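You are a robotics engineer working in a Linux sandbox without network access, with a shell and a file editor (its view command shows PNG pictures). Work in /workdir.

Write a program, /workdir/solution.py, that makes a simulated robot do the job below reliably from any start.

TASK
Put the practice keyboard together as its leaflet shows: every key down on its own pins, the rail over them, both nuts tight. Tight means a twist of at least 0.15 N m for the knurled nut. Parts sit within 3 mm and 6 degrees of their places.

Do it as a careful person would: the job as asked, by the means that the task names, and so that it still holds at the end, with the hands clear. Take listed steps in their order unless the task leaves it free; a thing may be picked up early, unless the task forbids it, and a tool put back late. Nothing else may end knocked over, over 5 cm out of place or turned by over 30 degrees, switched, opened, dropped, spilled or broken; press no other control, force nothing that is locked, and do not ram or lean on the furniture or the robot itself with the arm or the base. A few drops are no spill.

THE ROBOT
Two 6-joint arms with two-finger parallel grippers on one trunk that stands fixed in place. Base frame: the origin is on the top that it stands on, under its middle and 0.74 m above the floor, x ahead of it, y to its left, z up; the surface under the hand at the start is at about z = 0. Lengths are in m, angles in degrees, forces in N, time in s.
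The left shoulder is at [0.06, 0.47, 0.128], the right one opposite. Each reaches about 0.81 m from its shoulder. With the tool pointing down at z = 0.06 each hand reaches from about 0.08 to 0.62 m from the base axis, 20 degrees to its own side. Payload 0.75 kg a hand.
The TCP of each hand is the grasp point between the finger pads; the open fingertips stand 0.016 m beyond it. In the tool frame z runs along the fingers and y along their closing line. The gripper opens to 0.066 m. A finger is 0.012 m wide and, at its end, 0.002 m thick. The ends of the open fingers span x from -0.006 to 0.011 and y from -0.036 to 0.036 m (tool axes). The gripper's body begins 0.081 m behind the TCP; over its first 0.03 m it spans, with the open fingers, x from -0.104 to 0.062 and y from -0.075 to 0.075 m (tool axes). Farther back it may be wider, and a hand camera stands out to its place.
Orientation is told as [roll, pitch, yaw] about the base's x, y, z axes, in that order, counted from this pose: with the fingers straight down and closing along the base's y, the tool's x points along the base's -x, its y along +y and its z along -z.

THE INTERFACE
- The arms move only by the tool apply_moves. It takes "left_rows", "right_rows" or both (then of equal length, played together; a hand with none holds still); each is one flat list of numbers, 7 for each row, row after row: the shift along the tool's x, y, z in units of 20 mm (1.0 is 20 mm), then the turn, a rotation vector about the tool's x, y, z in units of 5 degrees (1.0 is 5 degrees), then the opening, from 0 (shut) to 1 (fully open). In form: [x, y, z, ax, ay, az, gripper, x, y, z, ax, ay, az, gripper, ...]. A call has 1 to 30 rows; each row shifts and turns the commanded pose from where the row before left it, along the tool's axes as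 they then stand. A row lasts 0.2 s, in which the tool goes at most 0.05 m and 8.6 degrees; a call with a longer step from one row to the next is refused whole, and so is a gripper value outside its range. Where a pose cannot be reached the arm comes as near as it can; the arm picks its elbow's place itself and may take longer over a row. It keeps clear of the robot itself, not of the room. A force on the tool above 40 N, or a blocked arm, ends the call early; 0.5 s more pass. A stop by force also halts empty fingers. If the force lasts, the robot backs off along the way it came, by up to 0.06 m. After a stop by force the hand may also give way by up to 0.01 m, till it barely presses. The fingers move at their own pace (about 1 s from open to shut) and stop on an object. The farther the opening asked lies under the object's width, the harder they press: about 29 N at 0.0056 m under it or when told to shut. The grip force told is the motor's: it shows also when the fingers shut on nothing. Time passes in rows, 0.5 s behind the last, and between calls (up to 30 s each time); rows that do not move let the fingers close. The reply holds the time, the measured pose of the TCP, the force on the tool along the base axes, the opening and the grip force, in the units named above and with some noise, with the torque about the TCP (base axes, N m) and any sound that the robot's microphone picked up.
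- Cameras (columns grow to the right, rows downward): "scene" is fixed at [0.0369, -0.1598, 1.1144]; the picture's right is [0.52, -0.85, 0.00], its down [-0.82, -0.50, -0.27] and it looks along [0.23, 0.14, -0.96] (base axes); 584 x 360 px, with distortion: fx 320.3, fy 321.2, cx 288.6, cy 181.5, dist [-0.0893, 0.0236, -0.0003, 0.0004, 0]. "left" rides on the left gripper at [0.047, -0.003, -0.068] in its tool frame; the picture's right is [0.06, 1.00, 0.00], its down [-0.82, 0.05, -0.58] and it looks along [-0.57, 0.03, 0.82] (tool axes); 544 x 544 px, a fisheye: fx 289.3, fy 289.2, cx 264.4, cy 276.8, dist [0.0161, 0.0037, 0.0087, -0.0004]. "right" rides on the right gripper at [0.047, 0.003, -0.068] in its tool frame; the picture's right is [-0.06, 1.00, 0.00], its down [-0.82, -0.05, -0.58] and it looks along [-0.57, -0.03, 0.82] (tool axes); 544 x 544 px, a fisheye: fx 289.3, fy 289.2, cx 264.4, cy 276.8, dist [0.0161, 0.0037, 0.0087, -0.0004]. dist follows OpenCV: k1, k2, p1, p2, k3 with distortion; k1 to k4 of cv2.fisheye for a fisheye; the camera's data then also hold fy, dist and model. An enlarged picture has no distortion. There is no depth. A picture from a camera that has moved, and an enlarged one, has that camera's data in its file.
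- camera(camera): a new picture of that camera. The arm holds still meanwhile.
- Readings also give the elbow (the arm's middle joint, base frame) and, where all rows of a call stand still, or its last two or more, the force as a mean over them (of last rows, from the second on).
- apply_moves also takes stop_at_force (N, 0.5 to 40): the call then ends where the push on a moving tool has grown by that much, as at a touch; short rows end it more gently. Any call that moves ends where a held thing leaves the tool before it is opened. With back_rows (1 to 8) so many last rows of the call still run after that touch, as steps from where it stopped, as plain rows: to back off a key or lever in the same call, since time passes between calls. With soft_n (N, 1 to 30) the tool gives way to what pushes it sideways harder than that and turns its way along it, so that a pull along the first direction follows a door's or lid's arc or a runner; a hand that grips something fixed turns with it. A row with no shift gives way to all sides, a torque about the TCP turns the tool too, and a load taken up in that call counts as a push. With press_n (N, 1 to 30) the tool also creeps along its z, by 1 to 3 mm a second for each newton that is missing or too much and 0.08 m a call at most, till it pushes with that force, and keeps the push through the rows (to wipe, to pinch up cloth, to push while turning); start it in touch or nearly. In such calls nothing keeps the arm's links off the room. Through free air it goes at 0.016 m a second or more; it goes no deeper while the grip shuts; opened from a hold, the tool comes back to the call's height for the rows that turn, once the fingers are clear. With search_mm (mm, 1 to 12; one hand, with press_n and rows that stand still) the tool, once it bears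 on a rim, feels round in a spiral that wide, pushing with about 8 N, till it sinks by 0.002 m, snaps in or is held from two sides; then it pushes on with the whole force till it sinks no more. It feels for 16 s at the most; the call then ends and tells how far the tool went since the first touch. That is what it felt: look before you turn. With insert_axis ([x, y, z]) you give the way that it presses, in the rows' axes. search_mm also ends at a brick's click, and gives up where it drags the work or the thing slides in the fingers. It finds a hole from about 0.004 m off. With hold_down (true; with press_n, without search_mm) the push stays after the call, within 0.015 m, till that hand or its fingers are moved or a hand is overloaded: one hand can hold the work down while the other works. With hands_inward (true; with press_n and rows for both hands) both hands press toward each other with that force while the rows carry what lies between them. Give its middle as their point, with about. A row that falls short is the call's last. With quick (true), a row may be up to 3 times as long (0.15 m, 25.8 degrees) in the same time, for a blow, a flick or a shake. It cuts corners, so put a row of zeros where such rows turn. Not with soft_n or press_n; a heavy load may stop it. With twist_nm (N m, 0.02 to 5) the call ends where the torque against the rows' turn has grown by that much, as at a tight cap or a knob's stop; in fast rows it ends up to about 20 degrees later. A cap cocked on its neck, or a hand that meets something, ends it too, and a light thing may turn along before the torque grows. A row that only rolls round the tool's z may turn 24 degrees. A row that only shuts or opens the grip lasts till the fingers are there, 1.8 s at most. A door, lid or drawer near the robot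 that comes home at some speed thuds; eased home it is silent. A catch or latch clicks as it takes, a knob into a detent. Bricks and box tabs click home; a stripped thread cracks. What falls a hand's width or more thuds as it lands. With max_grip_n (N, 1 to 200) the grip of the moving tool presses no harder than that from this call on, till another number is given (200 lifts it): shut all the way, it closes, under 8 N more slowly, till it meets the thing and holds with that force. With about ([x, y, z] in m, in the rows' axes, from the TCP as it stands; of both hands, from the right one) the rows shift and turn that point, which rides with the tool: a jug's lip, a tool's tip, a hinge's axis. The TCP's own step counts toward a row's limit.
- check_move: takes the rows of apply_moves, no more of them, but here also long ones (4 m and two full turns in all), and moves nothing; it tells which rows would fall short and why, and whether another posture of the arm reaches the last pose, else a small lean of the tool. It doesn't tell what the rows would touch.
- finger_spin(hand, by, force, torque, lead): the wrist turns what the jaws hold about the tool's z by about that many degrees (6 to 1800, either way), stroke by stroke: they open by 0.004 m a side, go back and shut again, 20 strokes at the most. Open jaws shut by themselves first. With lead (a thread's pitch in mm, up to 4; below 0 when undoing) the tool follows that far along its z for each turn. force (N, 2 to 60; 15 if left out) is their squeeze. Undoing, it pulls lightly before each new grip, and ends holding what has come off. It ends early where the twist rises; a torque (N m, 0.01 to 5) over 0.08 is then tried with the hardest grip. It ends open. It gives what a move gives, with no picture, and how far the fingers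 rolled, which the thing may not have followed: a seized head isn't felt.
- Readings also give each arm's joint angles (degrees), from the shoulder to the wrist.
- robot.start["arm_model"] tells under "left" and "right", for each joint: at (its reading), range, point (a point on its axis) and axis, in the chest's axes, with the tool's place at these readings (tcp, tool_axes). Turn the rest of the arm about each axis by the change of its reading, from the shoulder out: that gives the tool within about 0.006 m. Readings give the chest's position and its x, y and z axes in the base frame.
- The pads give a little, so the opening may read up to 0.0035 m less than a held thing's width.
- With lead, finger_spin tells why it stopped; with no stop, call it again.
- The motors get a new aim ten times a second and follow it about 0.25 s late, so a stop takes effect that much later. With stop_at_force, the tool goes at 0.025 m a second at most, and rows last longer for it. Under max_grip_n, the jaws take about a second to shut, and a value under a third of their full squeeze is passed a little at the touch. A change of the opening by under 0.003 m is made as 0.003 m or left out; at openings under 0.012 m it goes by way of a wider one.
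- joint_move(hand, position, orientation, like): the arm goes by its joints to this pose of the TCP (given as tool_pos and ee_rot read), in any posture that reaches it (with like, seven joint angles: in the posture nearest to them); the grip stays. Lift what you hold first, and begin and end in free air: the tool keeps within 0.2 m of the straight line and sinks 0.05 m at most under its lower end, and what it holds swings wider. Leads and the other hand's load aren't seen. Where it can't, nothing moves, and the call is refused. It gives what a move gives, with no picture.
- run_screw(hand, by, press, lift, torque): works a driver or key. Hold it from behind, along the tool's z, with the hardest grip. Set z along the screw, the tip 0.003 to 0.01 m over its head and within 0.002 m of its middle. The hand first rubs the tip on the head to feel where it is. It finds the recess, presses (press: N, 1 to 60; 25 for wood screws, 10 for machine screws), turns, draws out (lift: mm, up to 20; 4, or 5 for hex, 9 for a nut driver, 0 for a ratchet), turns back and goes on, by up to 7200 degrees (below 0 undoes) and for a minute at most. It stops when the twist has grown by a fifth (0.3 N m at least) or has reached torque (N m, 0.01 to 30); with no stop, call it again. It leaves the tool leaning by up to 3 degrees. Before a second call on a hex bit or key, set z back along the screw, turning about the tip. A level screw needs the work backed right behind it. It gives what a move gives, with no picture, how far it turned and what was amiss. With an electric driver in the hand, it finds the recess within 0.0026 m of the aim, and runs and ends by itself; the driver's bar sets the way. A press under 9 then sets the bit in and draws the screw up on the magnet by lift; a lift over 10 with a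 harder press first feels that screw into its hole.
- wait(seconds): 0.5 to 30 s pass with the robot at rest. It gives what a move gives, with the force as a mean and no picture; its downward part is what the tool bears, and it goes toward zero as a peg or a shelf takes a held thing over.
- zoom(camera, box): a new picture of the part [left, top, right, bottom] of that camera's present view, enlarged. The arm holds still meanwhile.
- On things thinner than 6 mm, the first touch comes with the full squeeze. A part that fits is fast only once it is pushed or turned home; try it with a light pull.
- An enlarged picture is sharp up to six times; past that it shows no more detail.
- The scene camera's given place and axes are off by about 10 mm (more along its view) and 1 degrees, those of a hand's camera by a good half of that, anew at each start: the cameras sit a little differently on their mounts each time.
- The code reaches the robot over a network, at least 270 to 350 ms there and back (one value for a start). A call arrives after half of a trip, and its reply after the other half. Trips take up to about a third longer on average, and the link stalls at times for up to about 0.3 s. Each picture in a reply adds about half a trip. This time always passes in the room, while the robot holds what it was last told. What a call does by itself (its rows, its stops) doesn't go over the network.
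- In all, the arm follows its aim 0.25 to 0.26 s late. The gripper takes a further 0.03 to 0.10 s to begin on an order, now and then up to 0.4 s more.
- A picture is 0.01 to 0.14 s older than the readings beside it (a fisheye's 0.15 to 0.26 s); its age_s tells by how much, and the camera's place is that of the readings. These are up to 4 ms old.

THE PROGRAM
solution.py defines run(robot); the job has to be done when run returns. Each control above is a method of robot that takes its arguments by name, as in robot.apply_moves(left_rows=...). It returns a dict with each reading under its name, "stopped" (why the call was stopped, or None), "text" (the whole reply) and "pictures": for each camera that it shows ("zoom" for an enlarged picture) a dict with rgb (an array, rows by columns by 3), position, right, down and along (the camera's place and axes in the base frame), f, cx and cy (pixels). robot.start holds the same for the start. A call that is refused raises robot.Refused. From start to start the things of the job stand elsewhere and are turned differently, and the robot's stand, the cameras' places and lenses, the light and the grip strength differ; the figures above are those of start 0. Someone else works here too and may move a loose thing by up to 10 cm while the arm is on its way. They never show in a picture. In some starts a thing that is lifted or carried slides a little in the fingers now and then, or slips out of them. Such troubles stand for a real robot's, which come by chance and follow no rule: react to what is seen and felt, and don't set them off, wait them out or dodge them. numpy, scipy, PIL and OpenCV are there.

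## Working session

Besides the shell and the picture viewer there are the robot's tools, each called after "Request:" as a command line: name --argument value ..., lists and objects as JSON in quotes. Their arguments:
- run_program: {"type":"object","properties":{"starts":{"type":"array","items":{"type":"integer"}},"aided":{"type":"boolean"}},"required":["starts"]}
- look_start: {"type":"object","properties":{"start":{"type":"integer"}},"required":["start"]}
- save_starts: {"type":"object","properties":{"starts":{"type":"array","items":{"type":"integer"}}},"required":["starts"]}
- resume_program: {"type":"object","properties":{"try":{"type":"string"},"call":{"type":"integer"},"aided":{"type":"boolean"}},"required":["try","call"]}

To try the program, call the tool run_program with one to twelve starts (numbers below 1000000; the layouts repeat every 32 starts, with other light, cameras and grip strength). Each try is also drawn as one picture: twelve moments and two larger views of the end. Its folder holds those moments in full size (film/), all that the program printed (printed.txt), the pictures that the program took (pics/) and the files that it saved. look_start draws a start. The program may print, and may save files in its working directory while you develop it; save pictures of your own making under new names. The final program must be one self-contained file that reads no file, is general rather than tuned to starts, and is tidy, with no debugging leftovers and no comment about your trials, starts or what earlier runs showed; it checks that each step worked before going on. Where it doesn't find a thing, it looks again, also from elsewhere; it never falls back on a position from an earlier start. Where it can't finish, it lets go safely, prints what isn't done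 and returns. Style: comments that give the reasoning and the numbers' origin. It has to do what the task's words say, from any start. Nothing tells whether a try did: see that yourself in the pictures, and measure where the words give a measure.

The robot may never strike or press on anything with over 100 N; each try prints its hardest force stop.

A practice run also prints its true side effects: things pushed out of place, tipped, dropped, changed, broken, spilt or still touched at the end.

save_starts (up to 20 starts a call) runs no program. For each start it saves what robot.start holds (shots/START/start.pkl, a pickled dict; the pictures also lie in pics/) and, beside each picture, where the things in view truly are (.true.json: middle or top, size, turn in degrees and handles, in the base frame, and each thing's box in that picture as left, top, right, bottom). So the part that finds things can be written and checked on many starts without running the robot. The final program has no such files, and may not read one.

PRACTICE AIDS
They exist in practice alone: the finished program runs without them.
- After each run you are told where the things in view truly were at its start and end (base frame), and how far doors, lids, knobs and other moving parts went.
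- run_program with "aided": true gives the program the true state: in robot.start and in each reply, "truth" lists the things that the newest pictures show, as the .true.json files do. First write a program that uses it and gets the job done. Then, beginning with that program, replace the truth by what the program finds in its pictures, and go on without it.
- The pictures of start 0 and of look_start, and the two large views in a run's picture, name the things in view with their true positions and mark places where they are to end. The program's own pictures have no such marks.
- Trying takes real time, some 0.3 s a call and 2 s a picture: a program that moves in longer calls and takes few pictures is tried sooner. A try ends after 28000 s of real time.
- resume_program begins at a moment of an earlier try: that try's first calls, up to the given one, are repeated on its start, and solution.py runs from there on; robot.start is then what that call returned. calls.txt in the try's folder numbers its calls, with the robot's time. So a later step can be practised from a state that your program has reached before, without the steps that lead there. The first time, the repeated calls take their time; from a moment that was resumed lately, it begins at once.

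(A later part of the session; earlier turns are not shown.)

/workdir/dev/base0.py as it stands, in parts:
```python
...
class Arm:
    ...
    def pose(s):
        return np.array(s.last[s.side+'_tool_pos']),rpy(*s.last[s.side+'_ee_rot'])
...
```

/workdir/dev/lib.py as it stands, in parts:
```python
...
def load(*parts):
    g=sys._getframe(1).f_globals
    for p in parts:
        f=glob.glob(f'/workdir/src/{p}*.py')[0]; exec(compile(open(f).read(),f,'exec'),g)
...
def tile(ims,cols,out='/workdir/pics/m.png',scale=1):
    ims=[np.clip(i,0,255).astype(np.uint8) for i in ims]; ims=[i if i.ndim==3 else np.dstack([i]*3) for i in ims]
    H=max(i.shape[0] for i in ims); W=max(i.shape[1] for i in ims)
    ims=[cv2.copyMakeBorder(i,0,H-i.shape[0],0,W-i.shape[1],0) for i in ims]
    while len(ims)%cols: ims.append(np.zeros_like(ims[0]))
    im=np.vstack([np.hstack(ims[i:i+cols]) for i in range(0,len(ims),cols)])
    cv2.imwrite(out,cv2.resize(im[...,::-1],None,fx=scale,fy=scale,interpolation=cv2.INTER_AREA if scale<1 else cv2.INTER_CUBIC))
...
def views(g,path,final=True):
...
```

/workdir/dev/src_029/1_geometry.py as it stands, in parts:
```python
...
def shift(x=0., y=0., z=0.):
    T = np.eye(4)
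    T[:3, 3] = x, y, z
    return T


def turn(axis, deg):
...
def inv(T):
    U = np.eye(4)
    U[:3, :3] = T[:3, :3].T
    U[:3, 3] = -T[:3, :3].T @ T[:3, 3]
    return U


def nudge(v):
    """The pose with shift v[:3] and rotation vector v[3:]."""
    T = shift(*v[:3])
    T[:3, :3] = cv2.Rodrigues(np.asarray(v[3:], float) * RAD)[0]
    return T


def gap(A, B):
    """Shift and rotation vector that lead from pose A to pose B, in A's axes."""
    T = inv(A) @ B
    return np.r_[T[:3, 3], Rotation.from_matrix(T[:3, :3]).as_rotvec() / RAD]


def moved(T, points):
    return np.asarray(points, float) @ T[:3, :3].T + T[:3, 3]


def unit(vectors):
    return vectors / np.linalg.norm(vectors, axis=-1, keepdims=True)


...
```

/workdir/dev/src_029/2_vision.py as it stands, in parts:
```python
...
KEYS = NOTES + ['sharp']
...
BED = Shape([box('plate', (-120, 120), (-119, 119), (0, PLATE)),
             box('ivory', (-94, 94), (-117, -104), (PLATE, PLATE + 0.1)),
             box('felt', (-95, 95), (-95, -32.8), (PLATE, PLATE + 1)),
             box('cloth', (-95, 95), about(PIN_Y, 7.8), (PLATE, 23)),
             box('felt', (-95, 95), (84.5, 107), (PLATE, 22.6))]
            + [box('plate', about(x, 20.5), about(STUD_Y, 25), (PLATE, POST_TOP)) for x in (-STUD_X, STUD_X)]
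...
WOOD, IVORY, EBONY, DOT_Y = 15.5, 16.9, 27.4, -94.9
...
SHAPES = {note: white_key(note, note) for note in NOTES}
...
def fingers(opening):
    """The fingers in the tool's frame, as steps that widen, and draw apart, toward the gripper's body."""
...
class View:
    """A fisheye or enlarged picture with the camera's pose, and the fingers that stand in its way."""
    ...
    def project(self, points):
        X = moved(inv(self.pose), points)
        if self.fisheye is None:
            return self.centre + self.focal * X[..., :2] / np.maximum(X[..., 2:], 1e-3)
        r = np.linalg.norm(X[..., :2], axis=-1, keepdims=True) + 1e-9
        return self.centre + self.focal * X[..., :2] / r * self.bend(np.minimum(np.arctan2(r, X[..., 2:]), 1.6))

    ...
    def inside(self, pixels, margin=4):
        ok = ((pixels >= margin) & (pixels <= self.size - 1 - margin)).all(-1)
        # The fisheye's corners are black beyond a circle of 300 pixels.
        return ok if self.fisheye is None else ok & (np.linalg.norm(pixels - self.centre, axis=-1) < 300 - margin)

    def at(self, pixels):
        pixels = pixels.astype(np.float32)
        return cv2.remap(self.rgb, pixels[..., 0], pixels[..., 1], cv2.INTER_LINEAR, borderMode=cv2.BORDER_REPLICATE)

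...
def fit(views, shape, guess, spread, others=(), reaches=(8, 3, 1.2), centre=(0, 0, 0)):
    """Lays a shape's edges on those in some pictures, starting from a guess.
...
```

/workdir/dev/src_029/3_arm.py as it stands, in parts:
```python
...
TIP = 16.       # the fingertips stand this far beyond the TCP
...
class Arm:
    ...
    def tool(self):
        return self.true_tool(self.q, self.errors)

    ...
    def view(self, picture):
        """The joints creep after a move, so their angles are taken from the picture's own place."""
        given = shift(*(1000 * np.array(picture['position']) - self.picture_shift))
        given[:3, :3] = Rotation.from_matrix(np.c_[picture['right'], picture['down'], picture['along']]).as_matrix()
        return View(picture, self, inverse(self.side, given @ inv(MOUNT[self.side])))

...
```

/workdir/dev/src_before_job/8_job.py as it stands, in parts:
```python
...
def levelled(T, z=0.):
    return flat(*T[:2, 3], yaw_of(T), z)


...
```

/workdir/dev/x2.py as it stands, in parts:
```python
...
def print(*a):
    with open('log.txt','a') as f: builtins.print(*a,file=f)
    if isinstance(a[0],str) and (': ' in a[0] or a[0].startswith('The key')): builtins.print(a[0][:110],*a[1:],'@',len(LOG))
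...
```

```bash
cd /workdir; grep -E -B3 -A0 "RETRY" runs/029*/log.txt | grep -E "off|RETRY|held" | cut -c6-170 | sed 's/log.txt.//' | grep -v 176/ | head -70
```

```text
029_start167/  held 152 0.95 1 [ 0.07 -0.81 -0.19 -4.15  0.01 -0.38]
029_start167/  off [-0.2  -0.7   8.43 -4.29 -0.32 -0.01] [1.6, 4.3, 3.1] ([0.325, -0.075, 0.065], 5, -179.0)
029_start167/  RETRY False
029_start170/  held 97 0.51 3 [ 0.01 -2.42 -1.16 -5.5  -0.11 -0.6 ]
029_start170/  off [-0.17 -1.36  8.31 -5.15 -0.02 -0.65] [2.2, 3.1, 1.6] ([0.345, -0.055, 0.054], 6, -177.0)
029_start170/  RETRY False
029_start170/  held 106 0.67 3 [-0.05 -2.29 -1.67 -5.74 -0.1  -0.23]
029_start170/  off [-0.59 -1.52  8.26 -5.65  0.14 -0.42] [0.1, 1.7, 2.8] ([0.317, -0.056, 0.049], 1, -177.0)
029_start170/  RETRY False
029_start170/  held 108 0.57 3 [-0.18 -3.   -2.22 -7.15  0.05 -0.2 ]
029_start170/  off [-0.84 -2.05  7.75 -7.18  0.15 -0.31] [1.8, 2.9, 1.4] ([0.317, -0.057, 0.052], 4, -177.0)
029_start170/  RETRY False
029_start170/  held 117 0.52 3 [-0.37 -2.86 -2.95 -7.28  0.03  0.38]
029_start170/  off [-0.52 -1.11  8.74 -7.14  0.21  0.36] [1.5, 0.3, 1.5] ([0.276, -0.059, 0.051], 2, -177.0)
029_start170/  RETRY False
029_start170/  held 152 0.54 3 [-0.47 -3.27 -2.07 -7.69  0.    0.09]
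029_start170/  off [-0.75 -2.61  7.67 -7.62  0.32  0.25] [-0.4, 0.4, 2.0] ([0.249, -0.059, 0.052], 4, -177.0)
029_start170/  RETRY False
029_start171/  held 148 0.86 1 [ 0.12  0.79 -0.11  3.59  0.05  0.03]
029_start171/  off [ 1.45 -0.15  6.35  3.64  0.13 -0.05] [0.0, 2.2, 3.6] ([0.302, -0.202, 0.063], 4, -3.0)
029_start171/  RETRY False
029_start171/  held 150 0.86 1 [0.05 0.74 0.1  3.29 0.05 0.03]
029_start171/  off [ 1.56  0.08  5.35  3.39 -0.03  0.07] [-1.2, 0.0, 5.6] ([0.302, -0.202, 0.062], 4, -2.0)
029_start171/  RETRY False
029_start171/  held 152 0.90 1 [0.06 0.68 0.18 3.04 0.04 0.01]
029_start171/  off [1.36 1.27 4.72 3.1  0.15 0.24] [1.9, 1.7, 3.1] ([0.302, -0.202, 0.062], 3, -2.0)
029_start171/  RETRY False
029_start171/  held 154 0.85 3 [0.07 0.86 0.3  4.08 0.   0.02]
029_start171/  off [ 1.64  0.78  6.22  3.85 -0.05 -0.05] [0.6, 1.6, 4.4] ([0.302, -0.202, 0.063], 4, -3.0)
029_start171/  RETRY False
029_start173/  held 41 0.63 3 [ 0.23  2.08  4.68 10.82 -0.23 -0.26]
029_start173/  off [-2.25  0.04 25.75 11.51  0.67  0.87] [0.5, 5.1, 11.5] ([0.321, 0.062, 0.056], 11, -88.0)
029_start173/  RETRY False
029_start173/  held 115 0.51 3 [-0.69  4.73  4.05 10.12 -0.    0.76]
029_start173/  off [ 2.12  3.07 22.69 10.15 -0.37  1.09] [-3.1, 3.4, 12.2] ([0.346, 0.021, 0.066], 11, -87.0)
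029_start173/  RETRY False
029_start175/  held 152 0.65 3 [ 0.07  0.58 -0.04  3.36 -0.01 -0.19]
029_start175/  off [-0.09  0.43  8.36  3.25 -0.19 -0.02] [0.7, -0.5, 1.8] ([0.221, -0.218, 0.064], 3, 80.0)
029_start175/  RETRY False
029_start177/  held 117 0.40 7 [ 0.31  1.29  1.65  3.79 -0.14 -0.83]
029_start177/  off [-3.74  1.47 23.47  4.4   0.84 -0.65] [-1.2, 1.5, 15.9] ([0.333, 0.03, 0.065], 7, -94.0)
029_start177/  RETRY False
029_start190/  held 180 0.32 7 [ 0.41  0.15  0.02 -0.06 -0.21 -0.04]
029_start190/  off [-1.56 -0.   17.07  0.12  0.04 -0.22] [-7.3, -3.3, 18.3] ([0.362, -0.246, 0.069], 20, -90.0)
029_start190/  RETRY True
029_start190/  held 181 0.33 7 [ 0.33  0.03  0.11  0.03 -0.15 -0.15]
029_start190/  off [-1.72 -1.08 16.72  0.46  0.49 -0.48] [-11.7, -6.7, 13.3] ([0.361, -0.246, 0.069], 20, -89.0)
029_start190/  RETRY False
029_start190/  held 183 0.66 3 [-0.13 -2.39 -0.6  -4.47 -0.01 -0.28]
029_start190/  off [ 0.02 -0.5  10.31 -4.25  0.16 -0.14] [1.5, 1.0, 2.4] ([0.364, -0.247, 0.051], 1, -89.0)
029_start190/  RETRY False
029_start190/  held 209 0.87 1 [-0.01 -0.75 -0.02 -4.47 -0.   -0.16]
029_start190/  off [ 0.94  0.18  8.4  -4.26 -0.3  -0.35] [-0.7, 0.0, 3.2] ([0.367, -0.223, 0.065], 5, -89.0)
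029_start190/  RETRY False
```

```bash
cd /workdir; grep -n "turn('x'" dev/src_02*/8_job.py | cut -c1-200; grep -n -B1 "self.bed, self.aim" dev/src_023/8_job.py; cat > dev/n18.py <<'EOF'
# collect refitted in-hand looks of keys, with truth
import sys; sys.path.insert(0,'dev')
from lib import *
import re
load(1,2,3,4,5,6,7)
out=[]
for run in sorted(glob.glob('runs/028*')+glob.glob('runs/029*')):
    A,V=views(globals(),run,final=False); S=pickle.load(open(run+'/states.pkl','rb'))
    for l in open(run+'/log.txt'):
        if l.startswith('  width'): first=True
        m=re.match(r'  held (\d+) (\S+) (\d+) \[(.*)\]',l)
        if m:
            v=V[int(m[1])]; F=dict(v.log['fits']); B=F.pop('bed',None); (k,T),=F.items(); st=[s for s in S if s['n']<=v.n][-1]
            if k not in KEYS or float(m[2])>0.85: continue
            B=levelled(B) if B is not None else st['bed']; g=np.array(m[4].split(),float)
            K=[t for t in v.log['truth'] or [] if t['name'].split()[0]==k]
            if not K: continue
            t=min(K,key=lambda t:np.linalg.norm(1000*np.array(t['centre'])-v.tool[:3,3]))
            sc=[('bed',B)]+[(a,B@c) for a,b,c in st['parts'] if c is not None]
            out.append(dict(run=run[5:],n=v.n,kind=k,T=T,prior=T@inv(nudge(g)),q=float(m[2]),scene=sc,truth=t,jpg=cv2.imencode('.jpg',v.rgb.astype(np.uint8),[1,95,cv2.IMWRITE_JPEG_SAMPLING_FACTOR,cv2.IMWRITE_JPEG_SAMPLING_FACTOR_444])[1],d=dict(focal=v.focal,centre=v.centre,fisheye=v.fisheye,pose=v.pose,tool=v.tool,size=v.size,width=v.log['width'])))
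    del V
pickle.dump(out,open('dev/holds2.pkl','wb')); print(len(out))
EOF
python3 dev/n18.py; sed -n 1,12p dev/n15.py
```

```text
dev/src_023/8_job.py:322:        self.bed, self.aim = table.bed, seat @ turn('x', 2 * (part.kind == 'sharp'))
dev/src_024/8_job.py:372:        self.bed, self.aim = table.bed, seat @ turn('x', 2 * (part.kind == 'sharp'))
dev/src_027/8_job.py:378:        self.bed, self.aim = table.bed, seat @ turn('x', 2 * (part.kind == 'sharp'))
dev/src_029/8_job.py:387:        self.bed, self.aim = table.bed, seat @ turn('x', 2 * (part.kind == 'sharp'))
321-        # A sharp's front pin is kept out of the way, by tipping its front up, until the balance pin is in.
322:        self.bed, self.aim = table.bed, seat @ turn('x', 2 * (part.kind == 'sharp'))
221
import sys; sys.path.insert(0,'dev')
from lib import *
load(1,2,3,4,5,6,7)
H=pickle.load(open('dev/holds.pkl','rb'))
def mk(c):
    v=View.__new__(View); v.__dict__.update(c['d']); v.rgb=cv2.imdecode(c['jpg'],1).astype(np.float32); v.fingers=fingers(c['d']['width']); return v
def drift(a,b,shape,pose):
    """lengthwise pixel shift of the front and the rear of the key between two pictures"""
    res=[]
    x=shape.box[1,0].mean()
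    for lo,hi,x,z in ((-110,-80,x,IVORY) if shape is not SHAPES['sharp'] else (-30,-30,0,0),(-16,8,0,WOOD),(72,96,0,WOOD)):
        if lo==hi: continue
```

```bash
cd /workdir; cat > dev/n19.py <<'EOF'
import sys; sys.path.insert(0,'dev')
from lib import *
load(1,2,3,4,5,6,7)
H=pickle.load(open('dev/holds2.pkl','rb'))
def mk(c):
    v=View.__new__(View); v.__dict__.update(c['d']); v.rgb=cv2.imdecode(c['jpg'],1).astype(np.float32); v.fingers=fingers(c['d']['width']); return v
tilt=lambda T:np.degrees(np.arccos(min(1,T[2,2])))
R=[]
for c in H:
    if c['q']>0.8: continue
    v=mk(c); sh=SHAPES[c['kind']]; pose=inv(v.tool)@c['prior']; pads=shift(z=TIP/2); sc=[(BED if k=='bed' else SHAPES[k],T) for k,T in c['scene']]
    F=[]
    for scene in (sc,):
      for p in (0,-10,10,-20,20,-32,32):
        T,q,_,n=fit([v],sh,v.tool@pads@turn('y',p)@inv(pads)@pose,(1,1,.8,3,.5,.5),scene,(6,2.5,1.2),(inv(pose)@pads)[:3,3])
        F.append((q,n,tilt(T),gap(c['prior'],T)[3],moved(T,sh.middle)[2]))
    R.append((c['run'],c['n'],c['kind'],c['truth']['tilt'],1000*c['truth']['centre'][2],tilt(c['prior']),tilt(c['T']),np.array(F)))
pickle.dump(R,open('/tmp/n19.pkl','wb'))
EOF
time python3 dev/n19.py; cat > dev/n20.py <<'EOF'
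import pickle,numpy as np
np.set_printoptions(precision=2,suppress=True,linewidth=200)
R=pickle.load(open('/tmp/n19.pkl','rb')); print(len(R))
for run,n,k,tt,tz,pt,ot,F in R:
    w=F[:,0]*F[:,1]; best=np.argmax(w*np.r_[1.1,np.ones(6)])
    if abs(ot-tt)>2.5 or abs(F[best,2]-tt)>2.5: print(run,n,k,'true',tt,'prior %.0f old %.0f new %.0f'%(pt,ot,F[best,2]),' '.join('%.0f:%.2f/%d'%(f[3],f[0],f[0]*f[1]) for f in F))
EOF
python3 dev/n20.py
```

```text
172
028_start130 113 sharp true 1 prior 2 old 4 new 4 2:0.58/87 8:0.54/78 -6:0.60/81 21:0.41/64 -17:0.48/57 32:0.32/50 -28:0.24/25
029_start170 97 sharp true 6 prior 2 old 3 new 4 2:0.45/59 9:0.37/51 -6:0.51/87 20:0.34/48 -16:0.46/56 30:0.19/28 -29:0.28/27
029_start170 98 sharp true 11 prior 2 old 3 new 13 1:0.43/57 11:0.45/71 -7:0.42/56 21:0.39/60 -15:0.18/22 30:0.30/44 -30:0.06/4
029_start170 99 sharp true 10 prior 2 old 1 new 5 -0:0.35/48 9:0.36/59 -7:0.40/63 23:0.26/39 -20:0.35/44 31:0.22/31 -29:0.41/24
029_start170 106 sharp true 1 prior 2 old 4 new 3 -1:0.60/96 9:0.36/48 -5:0.69/107 21:0.22/30 -9:0.62/102 31:0.21/30 -28:0.46/50
029_start170 108 sharp true 4 prior 2 old 5 new 8 0:0.51/78 8:0.40/56 -6:0.57/80 22:0.27/40 -10:0.51/86 30:0.22/33 -27:0.36/39
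029_start170 109 sharp true 11 prior 2 old 5 new 4 2:0.48/68 10:0.45/74 -9:0.29/38 20:0.39/63 -13:0.22/26 29:0.30/47 -30:0.29/21
029_start170 110 sharp true 8 prior 2 old 1 new 1 -1:0.58/85 8:0.44/67 -6:0.46/59 19:0.28/42 -20:0.35/35 31:0.20/30 -28:0.33/29
029_start170 117 sharp true 2 prior 2 old 6 new 9 -0:0.41/49 9:0.27/32 -8:0.51/65 21:0.20/27 -11:0.44/71 28:0.21/29 -28:0.22/23
029_start170 118 sharp true 9 prior 2 old 12 new 12 1:0.35/51 8:0.31/45 -7:0.43/69 21:0.21/31 -14:0.49/73 31:0.19/28 -32:0.17/12
029_start170 119 sharp true 28 prior 2 old 4 new 33 0:0.21/29 13:0.26/41 -8:0.25/27 18:0.31/49 -18:0.21/15 31:0.40/50 -32:0.21/10
029_start170 152 sharp true 4 prior 2 old 6 new 11 3:0.49/63 11:0.40/52 -8:0.59/79 21:0.31/43 -13:0.52/86 27:0.28/40 -29:0.29/25
029_start173 115 sharp true 11 prior 2 old 12 new 4 2:0.46/72 10:0.52/79 -9:0.32/40 22:0.35/50 -16:0.20/33 29:0.33/46 -30:0.29/36
029_start176 122 sharp true 3 prior 2 old 18 new 18 1:0.48/48 9:0.32/35 -7:0.31/42 21:0.29/33 -19:0.53/65 29:0.40/40 -29:0.52/65
029_start176 123 sharp true 20 prior 0 old 2 new 21 2:0.28/47 11:0.22/35 -6:0.24/42 21:0.37/55 -19:0.19/30 33:0.19/31 -31:0.29/17
029_start176 132 sharp true 1 prior 1 old 27 new 19 0:0.52/53 9:0.33/37 -5:0.41/54 19:0.28/34 -20:0.51/72 31:0.35/37 -28:0.54/58
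029_start176 142 sharp true 2 prior 2 old 27 new 26 0:0.50/50 8:0.31/35 -9:0.41/49 20:0.30/37 -20:0.46/58 31:0.27/26 -28:0.54/59
029_start176 152 sharp true 1 prior 2 old 2 new 16 -0:0.53/57 6:0.25/31 -9:0.41/56 19:0.27/33 -17:0.50/74 31:0.26/27 -28:0.48/54
029_start190 106 pink true 72 prior 107 old 107 new 107 1:0.36/73 1:0.33/68 1:0.38/76 1:0.27/56 -1:0.39/78 1:0.14/23 -1:0.18/19
029_start190 107 pink true 134 prior 45 old 45 new 45 0:0.28/58 1:0.22/45 1:0.22/46 1:0.23/40 -2:0.36/66 2:0.20/28 -2:0.21/23
029_start190 110 pink true 135 prior 45 old 45 new 45 0:0.29/47 10:0.09/14 -10:0.13/20 20:0.11/19 -20:0.14/22 32:0.04/7 -32:0.15/17
029_start190 173 sharp true 2 prior 1 old 1 new 9 -0:0.49/62 8:0.48/73 -5:0.48/68 19:0.42/64 -19:0.42/58 34:0.27/43 -28:0.49/50
029_start190 179 sharp true 1 prior 1 old 9 new 9 0:0.48/67 10:0.20/25 -11:0.58/76 21:0.20/29 -15:0.57/73 34:0.23/34 -28:0.34/47
029_start190 180 sharp true 20 prior 2 old 2 new 20 0:0.33/40 12:0.33/43 -10:0.30/40 19:0.50/77 -18:0.35/43 33:0.24/36 -30:0.27/16
029_start190 181 sharp true 20 prior 2 old 2 new 20 -0:0.35/44 12:0.32/41 -10:0.27/32 19:0.43/67 -19:0.31/41 33:0.23/34 -31:0.32/19
real	0m44.005s
user	0m43.968s
sys	0m0.112s
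```

```bash
cd /workdir; cat > dev/n21.py <<'EOF'
import sys; sys.path.insert(0,'dev')
from lib import *
load(1,2,3,4,5,6,7)
H=pickle.load(open('dev/holds2.pkl','rb'))
def mk(c):
    v=View.__new__(View); v.__dict__.update(c['d']); v.rgb=cv2.imdecode(c['jpg'],1).astype(np.float32); v.fingers=fingers(c['d']['width']); return v
tilt=lambda T:np.degrees(np.arccos(min(1,T[2,2])))
def lead_likeness(view,T):
    y=np.arange(40,97.)
    pixels=view.project(moved(T,[[(x,k,WOOD) for k in y] for x in (-1.5,0,1.5)]))
    seen=view.at(pixels)[...,0].mean(0); want=np.clip(abs(y-84.7)-3.3,0,1)
    seen=seen-seen.mean(); want=want-want.mean()
    return seen@unit(want)/(np.linalg.norm(seen)+20)*view.inside(pixels).all()
pads=shift(z=TIP/2); P=np.arange(-35,35.1,0.5); S=[]
for c in H:
    v=mk(c); pose=inv(v.tool)@c['prior']
    if pose[2,2]>-0.8 or not -30<(inv(pose)@pads)[1,3]<-8: continue
    Ts=[v.tool@pads@turn('y',p)@inv(pads)@pose for p in P]; s=np.array([lead_likeness(v,T) for T in Ts]); b=s.argmax()
    second=s[abs(P-P[b])>4].max(); e=tilt(Ts[b])-c['truth']['tilt']; S.append((s[b],second,e,tilt(c['T'])-c['truth']['tilt'],c['kind']=='sharp'))
    if abs(e)>1.8 or abs(S[-1][3])>2.5 or s[b]<0.55: print(c['run'],c['n'],c['kind'],'true',c['truth']['tilt'],'old %.0f new %.1f piv %.1f s %.2f second %.2f'%(tilt(c['T']),tilt(Ts[b]),P[b],s[b],second))
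S=np.array(S); print(len(S),np.percentile(S[:,0],[5,25,50]),np.median(abs(S[:,2:4]),0))
EOF
python3 dev/n21.py
```

```text
028_start130 105 sharp true 1 old 1 new 16.1 piv -15.5 s 0.82 second 0.54
028_start130 113 sharp true 1 old 4 new 0.2 piv 2.5 s 0.78 second 0.68
028_start130 119 sharp true 1 old 0 new 0.3 piv -0.5 s 0.48 second 0.08
028_start133 38 red true 0 old 0 new 8.2 piv -8.5 s 0.64 second 0.60
028_start133 59 green true 1 old 1 new 0.5 piv 0.0 s 0.52 second 0.39
028_start133 104 sharp true 1 old 0 new 33.5 piv -33.0 s 0.78 second 0.58
028_start133 111 sharp true 1 old 1 new 25.6 piv -25.0 s 0.70 second 0.59
028_start146 67 green true 1 old 1 new 32.2 piv -31.0 s 0.76 second 0.56
028_start146 106 sharp true 1 old 1 new 16.4 piv -16.0 s 0.83 second 0.42
028_start146 107 sharp true 1 old 2 new 7.8 piv -6.0 s 0.81 second 0.78
029_start166 46 orange true 1 old 1 new 19.5 piv -20.0 s 0.88 second 0.52
029_start167 109 sharp true 1 old 1 new 1.8 piv -1.0 s 0.37 second 0.33
029_start170 39 red true 0 old 1 new 11.1 piv -10.5 s 0.74 second 0.40
029_start170 46 orange true 0 old 0 new 7.9 piv -8.0 s 0.69 second 0.56
029_start170 47 orange true 1 old 1 new 8.9 piv -9.5 s 0.64 second 0.56
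029_start170 48 orange true 0 old 0 new 3.9 piv -4.0 s 0.83 second 0.56
029_start170 53 yellow true 0 old 0 new 3.9 piv -4.0 s 0.76 second 0.58
029_start170 54 yellow true 1 old 1 new 7.7 piv -8.0 s 0.60 second 0.54
029_start170 55 yellow true 0 old 1 new 3.8 piv -4.0 s 0.91 second 0.55
029_start170 60 green true 0 old 0 new 6.4 piv -6.0 s 0.70 second 0.52
029_start170 61 green true 0 old 0 new 13.8 piv -13.5 s 0.68 second 0.53
029_start170 62 green true 0 old 1 new 6.3 piv -6.0 s 0.67 second 0.52
029_start170 67 teal true 0 old 0 new 4.6 piv -4.5 s 0.88 second 0.65
029_start170 68 teal true 0 old 1 new 12.3 piv -12.5 s 0.68 second 0.48
029_start170 69 teal true 0 old 0 new 5.3 piv -5.5 s 0.69 second 0.52
029_start170 74 blue true 0 old 0 new 5.5 piv -5.0 s 0.85 second 0.66
029_start170 81 purple true 1 old 0 new 16.3 piv -16.0 s 0.91 second 0.56
029_start170 82 purple true 0 old 0 new 5.3 piv -5.5 s 0.91 second 0.54
029_start170 88 pink true 0 old 0 new 17.4 piv -17.5 s 0.88 second 0.56
029_start170 89 pink true 1 old 1 new 28.4 piv -29.0 s 0.64 second 0.37
029_start170 95 sharp true 2 old 3 new 18.5 piv -16.0 s 0.87 second 0.58
029_start170 96 sharp true 1 old 3 new 23.2 piv -21.0 s 0.78 second 0.57
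029_start170 97 sharp true 6 old 3 new 28.2 piv -26.0 s 0.57 second 0.53
029_start170 98 sharp true 11 old 3 new 18.1 piv -16.0 s 0.63 second 0.58
029_start170 99 sharp true 10 old 1 new 25.4 piv -23.5 s 0.57 second 0.52
029_start170 104 sharp true 2 old 3 new 20.9 piv -18.5 s 0.73 second 0.59
029_start170 105 sharp true 2 old 3 new 31.3 piv -29.0 s 0.62 second 0.40
029_start170 106 sharp true 1 old 4 new 33.3 piv -31.5 s 0.62 second 0.15
029_start170 107 sharp true 6 old 4 new 28.3 piv -26.5 s 0.60 second 0.38
029_start170 108 sharp true 4 old 5 new 30.8 piv -29.0 s 0.61 second 0.40
029_start170 109 sharp true 11 old 5 new 24.4 piv -22.5 s 0.61 second 0.38
029_start170 110 sharp true 8 old 1 new 27.5 piv -25.5 s 0.61 second 0.38
029_start170 115 sharp true 2 old 1 new 20.4 piv -18.5 s 0.84 second 0.57
029_start170 116 sharp true 3 old 2 new 30.1 piv -28.5 s 0.63 second 0.38
029_start170 117 sharp true 2 old 6 new 31.2 piv -29.5 s 0.62 second 0.40
029_start170 118 sharp true 9 old 12 new 25.0 piv -23.5 s 0.61 second 0.48
029_start170 119 sharp true 28 old 4 new 28.5 piv -26.5 s 0.84 second 0.23
029_start170 143 sharp true 2 old 1 new 20.1 piv -18.0 s 0.82 second 0.57
029_start170 144 sharp true 2 old 3 new 30.1 piv -28.5 s 0.61 second 0.39
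029_start170 145 sharp true 2 old 1 new 31.2 piv -29.5 s 0.63 second 0.40
029_start170 149 sharp true 1 old 1 new 6.7 piv -7.0 s 0.62 second 0.38
029_start170 150 sharp true 2 old 1 new 21.3 piv -19.0 s 0.85 second 0.56
029_start170 151 sharp true 2 old 1 new 30.5 piv -28.5 s 0.62 second 0.49
029_start170 152 sharp true 4 old 6 new 29.4 piv -27.5 s 0.61 second 0.60
029_start170 154 sharp true 2 old 2 new 31.6 piv -29.5 s 0.63 second 0.49
029_start170 158 sharp true 1 old 1 new 6.1 piv -6.0 s 0.55 second 0.50
029_start171 67 green true 0 old 2 new 2.1 piv -1.0 s 0.81 second 0.68
029_start171 81 blue true 0 old 1 new 1.9 piv -1.0 s 0.84 second 0.45
029_start175 102 sharp true 1 old 2 new 14.4 piv -14.0 s 0.74 second 0.70
029_start175 117 sharp true 2 old 1 new 31.9 piv -34.0 s 0.04 second -0.00
029_start175 118 sharp true 3 old 2 new 31.8 piv -34.0 s 0.02 second 0.00
029_start175 119 sharp true 3 old 2 new 33.0 piv -35.0 s 0.02 second -0.00
029_start176 122 sharp true 3 old 18 new 3.2 piv -1.5 s 0.91 second 0.61
029_start176 123 sharp true 20 old 2 new 20.6 piv -20.5 s 0.88 second 0.61
029_start176 129 sharp true 0 old 1 new 35.3 piv -35.0 s 0.11 second 0.01
029_start176 132 sharp true 1 old 27 new 1.3 piv 0.0 s 0.91 second 0.56
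029_start176 139 sharp true 1 old 1 new 23.9 piv 24.0 s 0.12 second 0.09
029_start176 142 sharp true 2 old 27 new 2.2 piv -0.5 s 0.91 second 0.56
029_start176 149 sharp true 1 old 1 new 22.7 piv 23.0 s 0.11 second 0.10
029_start177 102 sharp true 1 old 1 new 31.8 piv -31.5 s -0.00 second 0.00
029_start177 104 sharp true 2 old 2 new 28.9 piv -30.5 s -0.00 second 0.00
029_start177 105 sharp true 2 old 1 new 29.0 piv -31.0 s -0.00 second -0.00
029_start177 114 sharp true 0 old 1 new 12.4 piv -12.0 s 0.73 second 0.68
029_start177 123 sharp true 1 old 1 new 33.7 piv -33.5 s 0.60 second 0.48
029_start177 130 sharp true 1 old 1 new 9.3 piv -9.0 s 0.55 second 0.47
029_start177 131 sharp true 3 old 1 new 23.5 piv -21.5 s 0.83 second 0.70
029_start177 137 sharp true 12 old 11 new 11.3 piv -2.0 s 0.05 second -0.08
029_start188 122 sharp true 1 old 1 new 16.1 piv -16.0 s 0.60 second 0.47
029_start189 82 orange true 1 old 0 new 34.6 piv -35.0 s 0.00 second 0.00
029_start189 100 green true 1 old 0 new 34.5 piv -34.5 s -0.00 second 0.00
029_start189 141 sharp true 0 old 1 new 33.7 piv -33.0 s 0.74 second 0.67
029_start190 39 red true 0 old 0 new 19.4 piv -19.5 s 0.75 second 0.66
029_start190 55 orange true 0 old 0 new 5.3 piv -5.5 s 0.74 second 0.34
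029_start190 66 yellow true 0 old 0 new 5.6 piv -5.5 s 0.83 second 0.30
029_start190 72 green true 1 old 1 new 6.0 piv -5.5 s 0.13 second 0.11
029_start190 87 blue true 0 old 0 new 11.0 piv -11.0 s 0.81 second 0.59
029_start190 93 purple true 0 old 0 new 13.8 piv -13.5 s 0.79 second 0.05
029_start190 94 purple true 2 old 3 new 11.9 piv -12.0 s 0.82 second 0.62
029_start190 110 pink true 135 old 45 new 45.5 piv -8.0 s 0.65 second 0.52
029_start190 111 pink true 178 old 1 new 27.1 piv -27.5 s 0.60 second 0.55
029_start190 150 pink true 1 old 0 new 6.4 piv -6.0 s 0.83 second 0.46
029_start190 156 sharp true 1 old 1 new 5.2 piv -4.5 s 0.10 second 0.06
029_start190 157 sharp true 2 old 2 new 12.0 piv -10.5 s 0.66 second 0.40
029_start190 164 sharp true 2 old 2 new 7.7 piv -5.5 s 0.77 second 0.33
029_start190 170 sharp true 1 old 1 new 30.1 piv -29.5 s 0.64 second 0.48
029_start190 171 sharp true 2 old 2 new 7.6 piv -6.0 s 0.83 second 0.51
029_start190 179 sharp true 1 old 9 new 1.3 piv 0.0 s 0.90 second 0.69
029_start190 180 sharp true 20 old 2 new 20.0 piv -18.5 s 0.87 second 0.58
029_start190 181 sharp true 20 old 2 new 19.8 piv -18.0 s 0.89 second 0.58
029_start190 194 sharp true 2 old 3 new 14.9 piv -12.5 s 0.75 second 0.51
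210 [0.11 0.69 0.84] [0.81 0.45]
```

```bash
cd /workdir; cat > dev/n22.py <<'EOF'
import sys; sys.path.insert(0,'dev')
from lib import *
load(1,2,3,4,5,6,7)
H=pickle.load(open('dev/holds2.pkl','rb')); ims=[]
want=[a.split(':') for a in sys.argv[1:]]
for r,n in want:
    for c in H:
        if c['run'].endswith(r) and c['n']==int(n):
            im=cv2.imdecode(c['jpg'],1)[230:450,225:305]; im=cv2.resize(im,None,fx=2.2,fy=2.2,interpolation=cv2.INTER_CUBIC)
            cv2.putText(im,f'{r}:{n} t{c["truth"]["tilt"]}',(3,16),0,0.55,(255,255,0),2); ims.append(im)
tile(ims,8)
EOF
python3 dev/n22.py 170:95 170:96 170:97 170:98 170:106 170:109 170:119 170:46 190:55 190:93 146:106 130:105 133:104 175:118 177:104 190:156
```

```text
(no output)
```

View /workdir/pics/m.png

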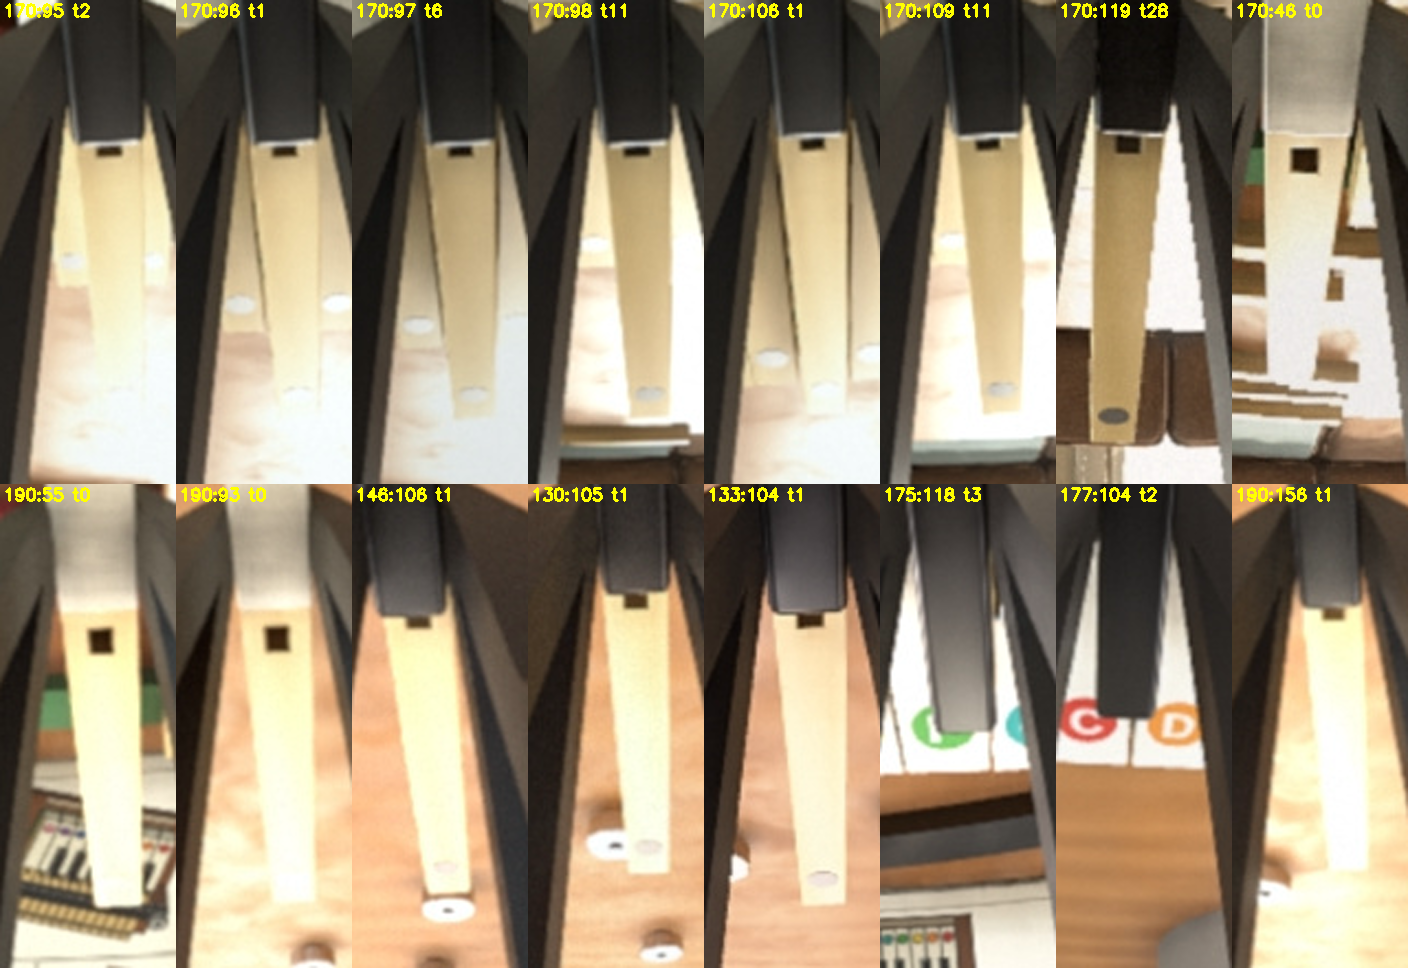

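```bash
cd /workdir; cat > dev/n18.py <<'EOF'
# collect in-hand sequences of keys, with truth
import sys; sys.path.insert(0,'dev')
from lib import *
import re
load(1,2,3,4,5,6,7)
out=[]
for run in sorted(glob.glob('runs/027*')+glob.glob('runs/028*')+glob.glob('runs/029*')+glob.glob('runs/024*')):
    A,V=views(globals(),run,final=False); S=pickle.load(open(run+'/states.pkl','rb'))
    for l in open(run+'/log.txt'):
        if l.startswith('  width'): seq=[]; out.append(seq)
        m=re.match(r'  held (\d+) (\S+)',l)
        if m:
            v=V[int(m[1])]; F=dict(v.log['fits']); B=F.pop('bed',None); (k,T),=F.items(); st=[s for s in S if s['n']<=v.n][-1]
            if k not in KEYS: continue
            B=levelled(B) if B is not None else st['bed']
            K=[t for t in v.log['truth'] or [] if t['name'].split()[0]==k]
            t=min(K,key=lambda t:np.linalg.norm(1000*np.array(t['centre'])-v.tool[:3,3])) if K else None
            sc=[('bed',B)]+[(a,B@c) for a,b,c in st['parts'] if c is not None]
            seq.append(dict(run=run[5:],n=v.n,kind=k,T=T,q=m[2],scene=sc,truth=t,jpg=cv2.imencode('.jpg',v.rgb.astype(np.uint8),[1,95,cv2.IMWRITE_JPEG_SAMPLING_FACTOR,cv2.IMWRITE_JPEG_SAMPLING_FACTOR_444])[1],d=dict(focal=v.focal,centre=v.centre,fisheye=v.fisheye,pose=v.pose,tool=v.tool,size=v.size,width=v.log['width'])))
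    del V
out=[s for s in out if len(s)>1]
pickle.dump(out,open('dev/holds3.pkl','wb')); print(len(out),sum(map(len,out)))
EOF
python3 dev/n18.py; cat > dev/n23.py <<'EOF'
import sys; sys.path.insert(0,'dev')
from lib import *
load(1,2,3,4,5,6,7)
H=pickle.load(open('dev/holds3.pkl','rb'))
def mk(c):
    v=View.__new__(View); v.__dict__.update(c['d']); v.rgb=cv2.imdecode(c['jpg'],1).astype(np.float32); v.fingers=fingers(c['d']['width']); return v
tilt=lambda T:np.degrees(np.arccos(min(1,T[2,2])))
PADS=shift(z=TIP/2)
exec(open('dev/track.py').read())
E=[]; t0=time.time(); nm=0
for q in H:
    V=[mk(c) for c in q]; pose=inv(V[0].tool)@q[0]['T']
    if pose[2,2]>-0.8 or not -30<(inv(pose)@PADS)[1,3]<-8 or q[0]['T'][2,2]<0.9: continue
    for a,v,c in zip(V,V[1:],q[1:]):
        sh=SHAPES[c['kind']]; sc=[(BED if k=='bed' else SHAPES[k],T) for k,T in c['scene']]
        pivot,slide,info=track(a,v,pose); qq=-1
        if pivot or slide:
            nm+=1
            g=v.tool@PADS@turn('y',pivot)@inv(PADS)@pose@shift(y=slide)
            T,qq,*_=fit([v],sh,g,(1,.7,.7,.7,.5,.5),sc,(3,1.2),(inv(pose)@PADS)[:3,3]); pose=inv(v.tool)@T
        if c['truth'] is None or np.linalg.norm(1000*np.array(c['truth']['centre'])-moved(v.tool@pose,sh.middle))>30: continue
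        tt=c['truth']['tilt']; e=tilt(v.tool@pose)-tt; eo=tilt(c['T'])-tt; E.append((e,eo))
        if abs(e)>1.9 or '-v' in sys.argv and (abs(eo)>2.5 or pivot or slide): print(c['run'],c['n'],c['kind'],'true',tt,'old %.1f new %.1f'%(tilt(c['T']),tilt(v.tool@pose)),pivot,slide,info,'%.2f'%qq)
E=abs(np.array(E)); print(len(E),'moved',nm,(E>1.9).sum(0),(E>4).sum(0),E.mean(0),time.time()-t0)
EOF
cat > dev/track.py <<'EOF'
def track(before, view, pose):
    strips = np.array([[[(x, middle + y, WOOD) for y in np.arange(-12, 12, 0.4)] for x in (-1.5, 0, 1.5)] for middle in (-4, 84)])
    motions = np.array(list(product(np.arange(-35, 35.1, 0.5), np.arange(-4, 4.1, 0.4).round(1))))
    def slopes(v, points):
        pixels = v.project(moved(v.tool, points))
        colours = np.log(v.at(pixels.reshape(-1, pixels.shape[-2], 2)) + 20).reshape(*pixels.shape[:-1], 3).mean(-3)
        return (colours[..., 3:, :] - colours[..., :-3, :]).reshape(*colours.shape[:-2], -1)
    old = slopes(before, moved(pose, strips))
    new = slopes(view, np.array([moved(PADS @ turn('y', p) @ inv(PADS) @ pose @ shift(y=s), strips) for p, s in motions]))
    alike = 2 * (old * new).sum(-1) / ((old**2 + new**2).sum(-1) + 0.1)
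    score = alike.sum(1) - abs(motions) @ [0.01, 0.08] - 0.15 * motions.any(1)
    b = score.argmax()
    return *motions[b], np.r_[alike[b], alike[len(motions) // 2]]
EOF
OMP_NUM_THREADS=1 python3 dev/n23.py
```

```text
371 1393
024_start151 39 red true 2 old 1.5 new 4.7 -5.0 -0.8 [ 0.58  0.6   0.68 -0.01] 0.65
024_start151 40 red true 1 old 0.5 new 3.9 0.0 -0.0 [1.   0.34 1.   0.34] -1.00
024_start151 41 red true 1 old 0.6 new 8.8 -5.0 -0.8 [0.95 0.87 1.   0.31] 0.42
029_start170 53 yellow true 0 old 0.4 new 3.2 -4.5 -1.6 [ 0.89  0.51  0.97 -0.  ] 0.50
029_start170 54 yellow true 1 old 0.8 new 5.7 -3.0 -0.8 [ 0.95  0.41  1.   -0.01] 0.46
029_start170 55 yellow true 0 old 0.5 new 9.1 -3.5 -0.8 [0.97 0.83 1.   0.07] 0.37
029_start170 67 teal true 0 old 0.2 new 4.5 -5.0 -0.8 [0.91 0.5  0.97 0.02] 0.49
029_start170 68 teal true 0 old 0.6 new 4.4 0.0 -0.0 [1.   0.07 1.   0.07] -1.00
029_start170 69 teal true 0 old 0.5 new 4.6 0.0 -0.0 [0.99 0.02 0.99 0.02] -1.00
029_start175 141 sharp true 0 old 2.0 new 2.0 0.0 -0.0 [0.99 0.96 0.99 0.96] -1.00
029_start177 131 sharp true 3 old 0.9 new 0.2 2.0 -1.2 [ 0.72  0.12 -0.36 -0.03] 0.56
029_start190 66 yellow true 0 old 0.4 new 4.9 -6.0 -0.8 [0.92 0.44 0.99 0.07] 0.52
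029_start190 67 yellow true 0 old 0.6 new 5.5 -2.5 -0.4 [0.99 0.33 1.   0.11] 0.53
029_start190 68 yellow true 0 old 0.5 new 5.7 0.0 -0.0 [0.99 0.41 0.99 0.41] -1.00
029_start190 150 pink true 1 old 0.3 new 5.4 -6.5 -1.2 [ 0.82  0.63  0.89 -0.02] 0.49
029_start190 151 pink true 1 old 0.9 new 4.4 0.0 -0.0 [0.99 0.49 0.99 0.49] -1.00
029_start190 152 pink true 1 old 0.8 new 4.5 0.0 -0.0 [0.97 0.88 0.97 0.88] -1.00
1010 moved 77 [17 33] [10 19] [0.52 0.77] 174.730788230896
```

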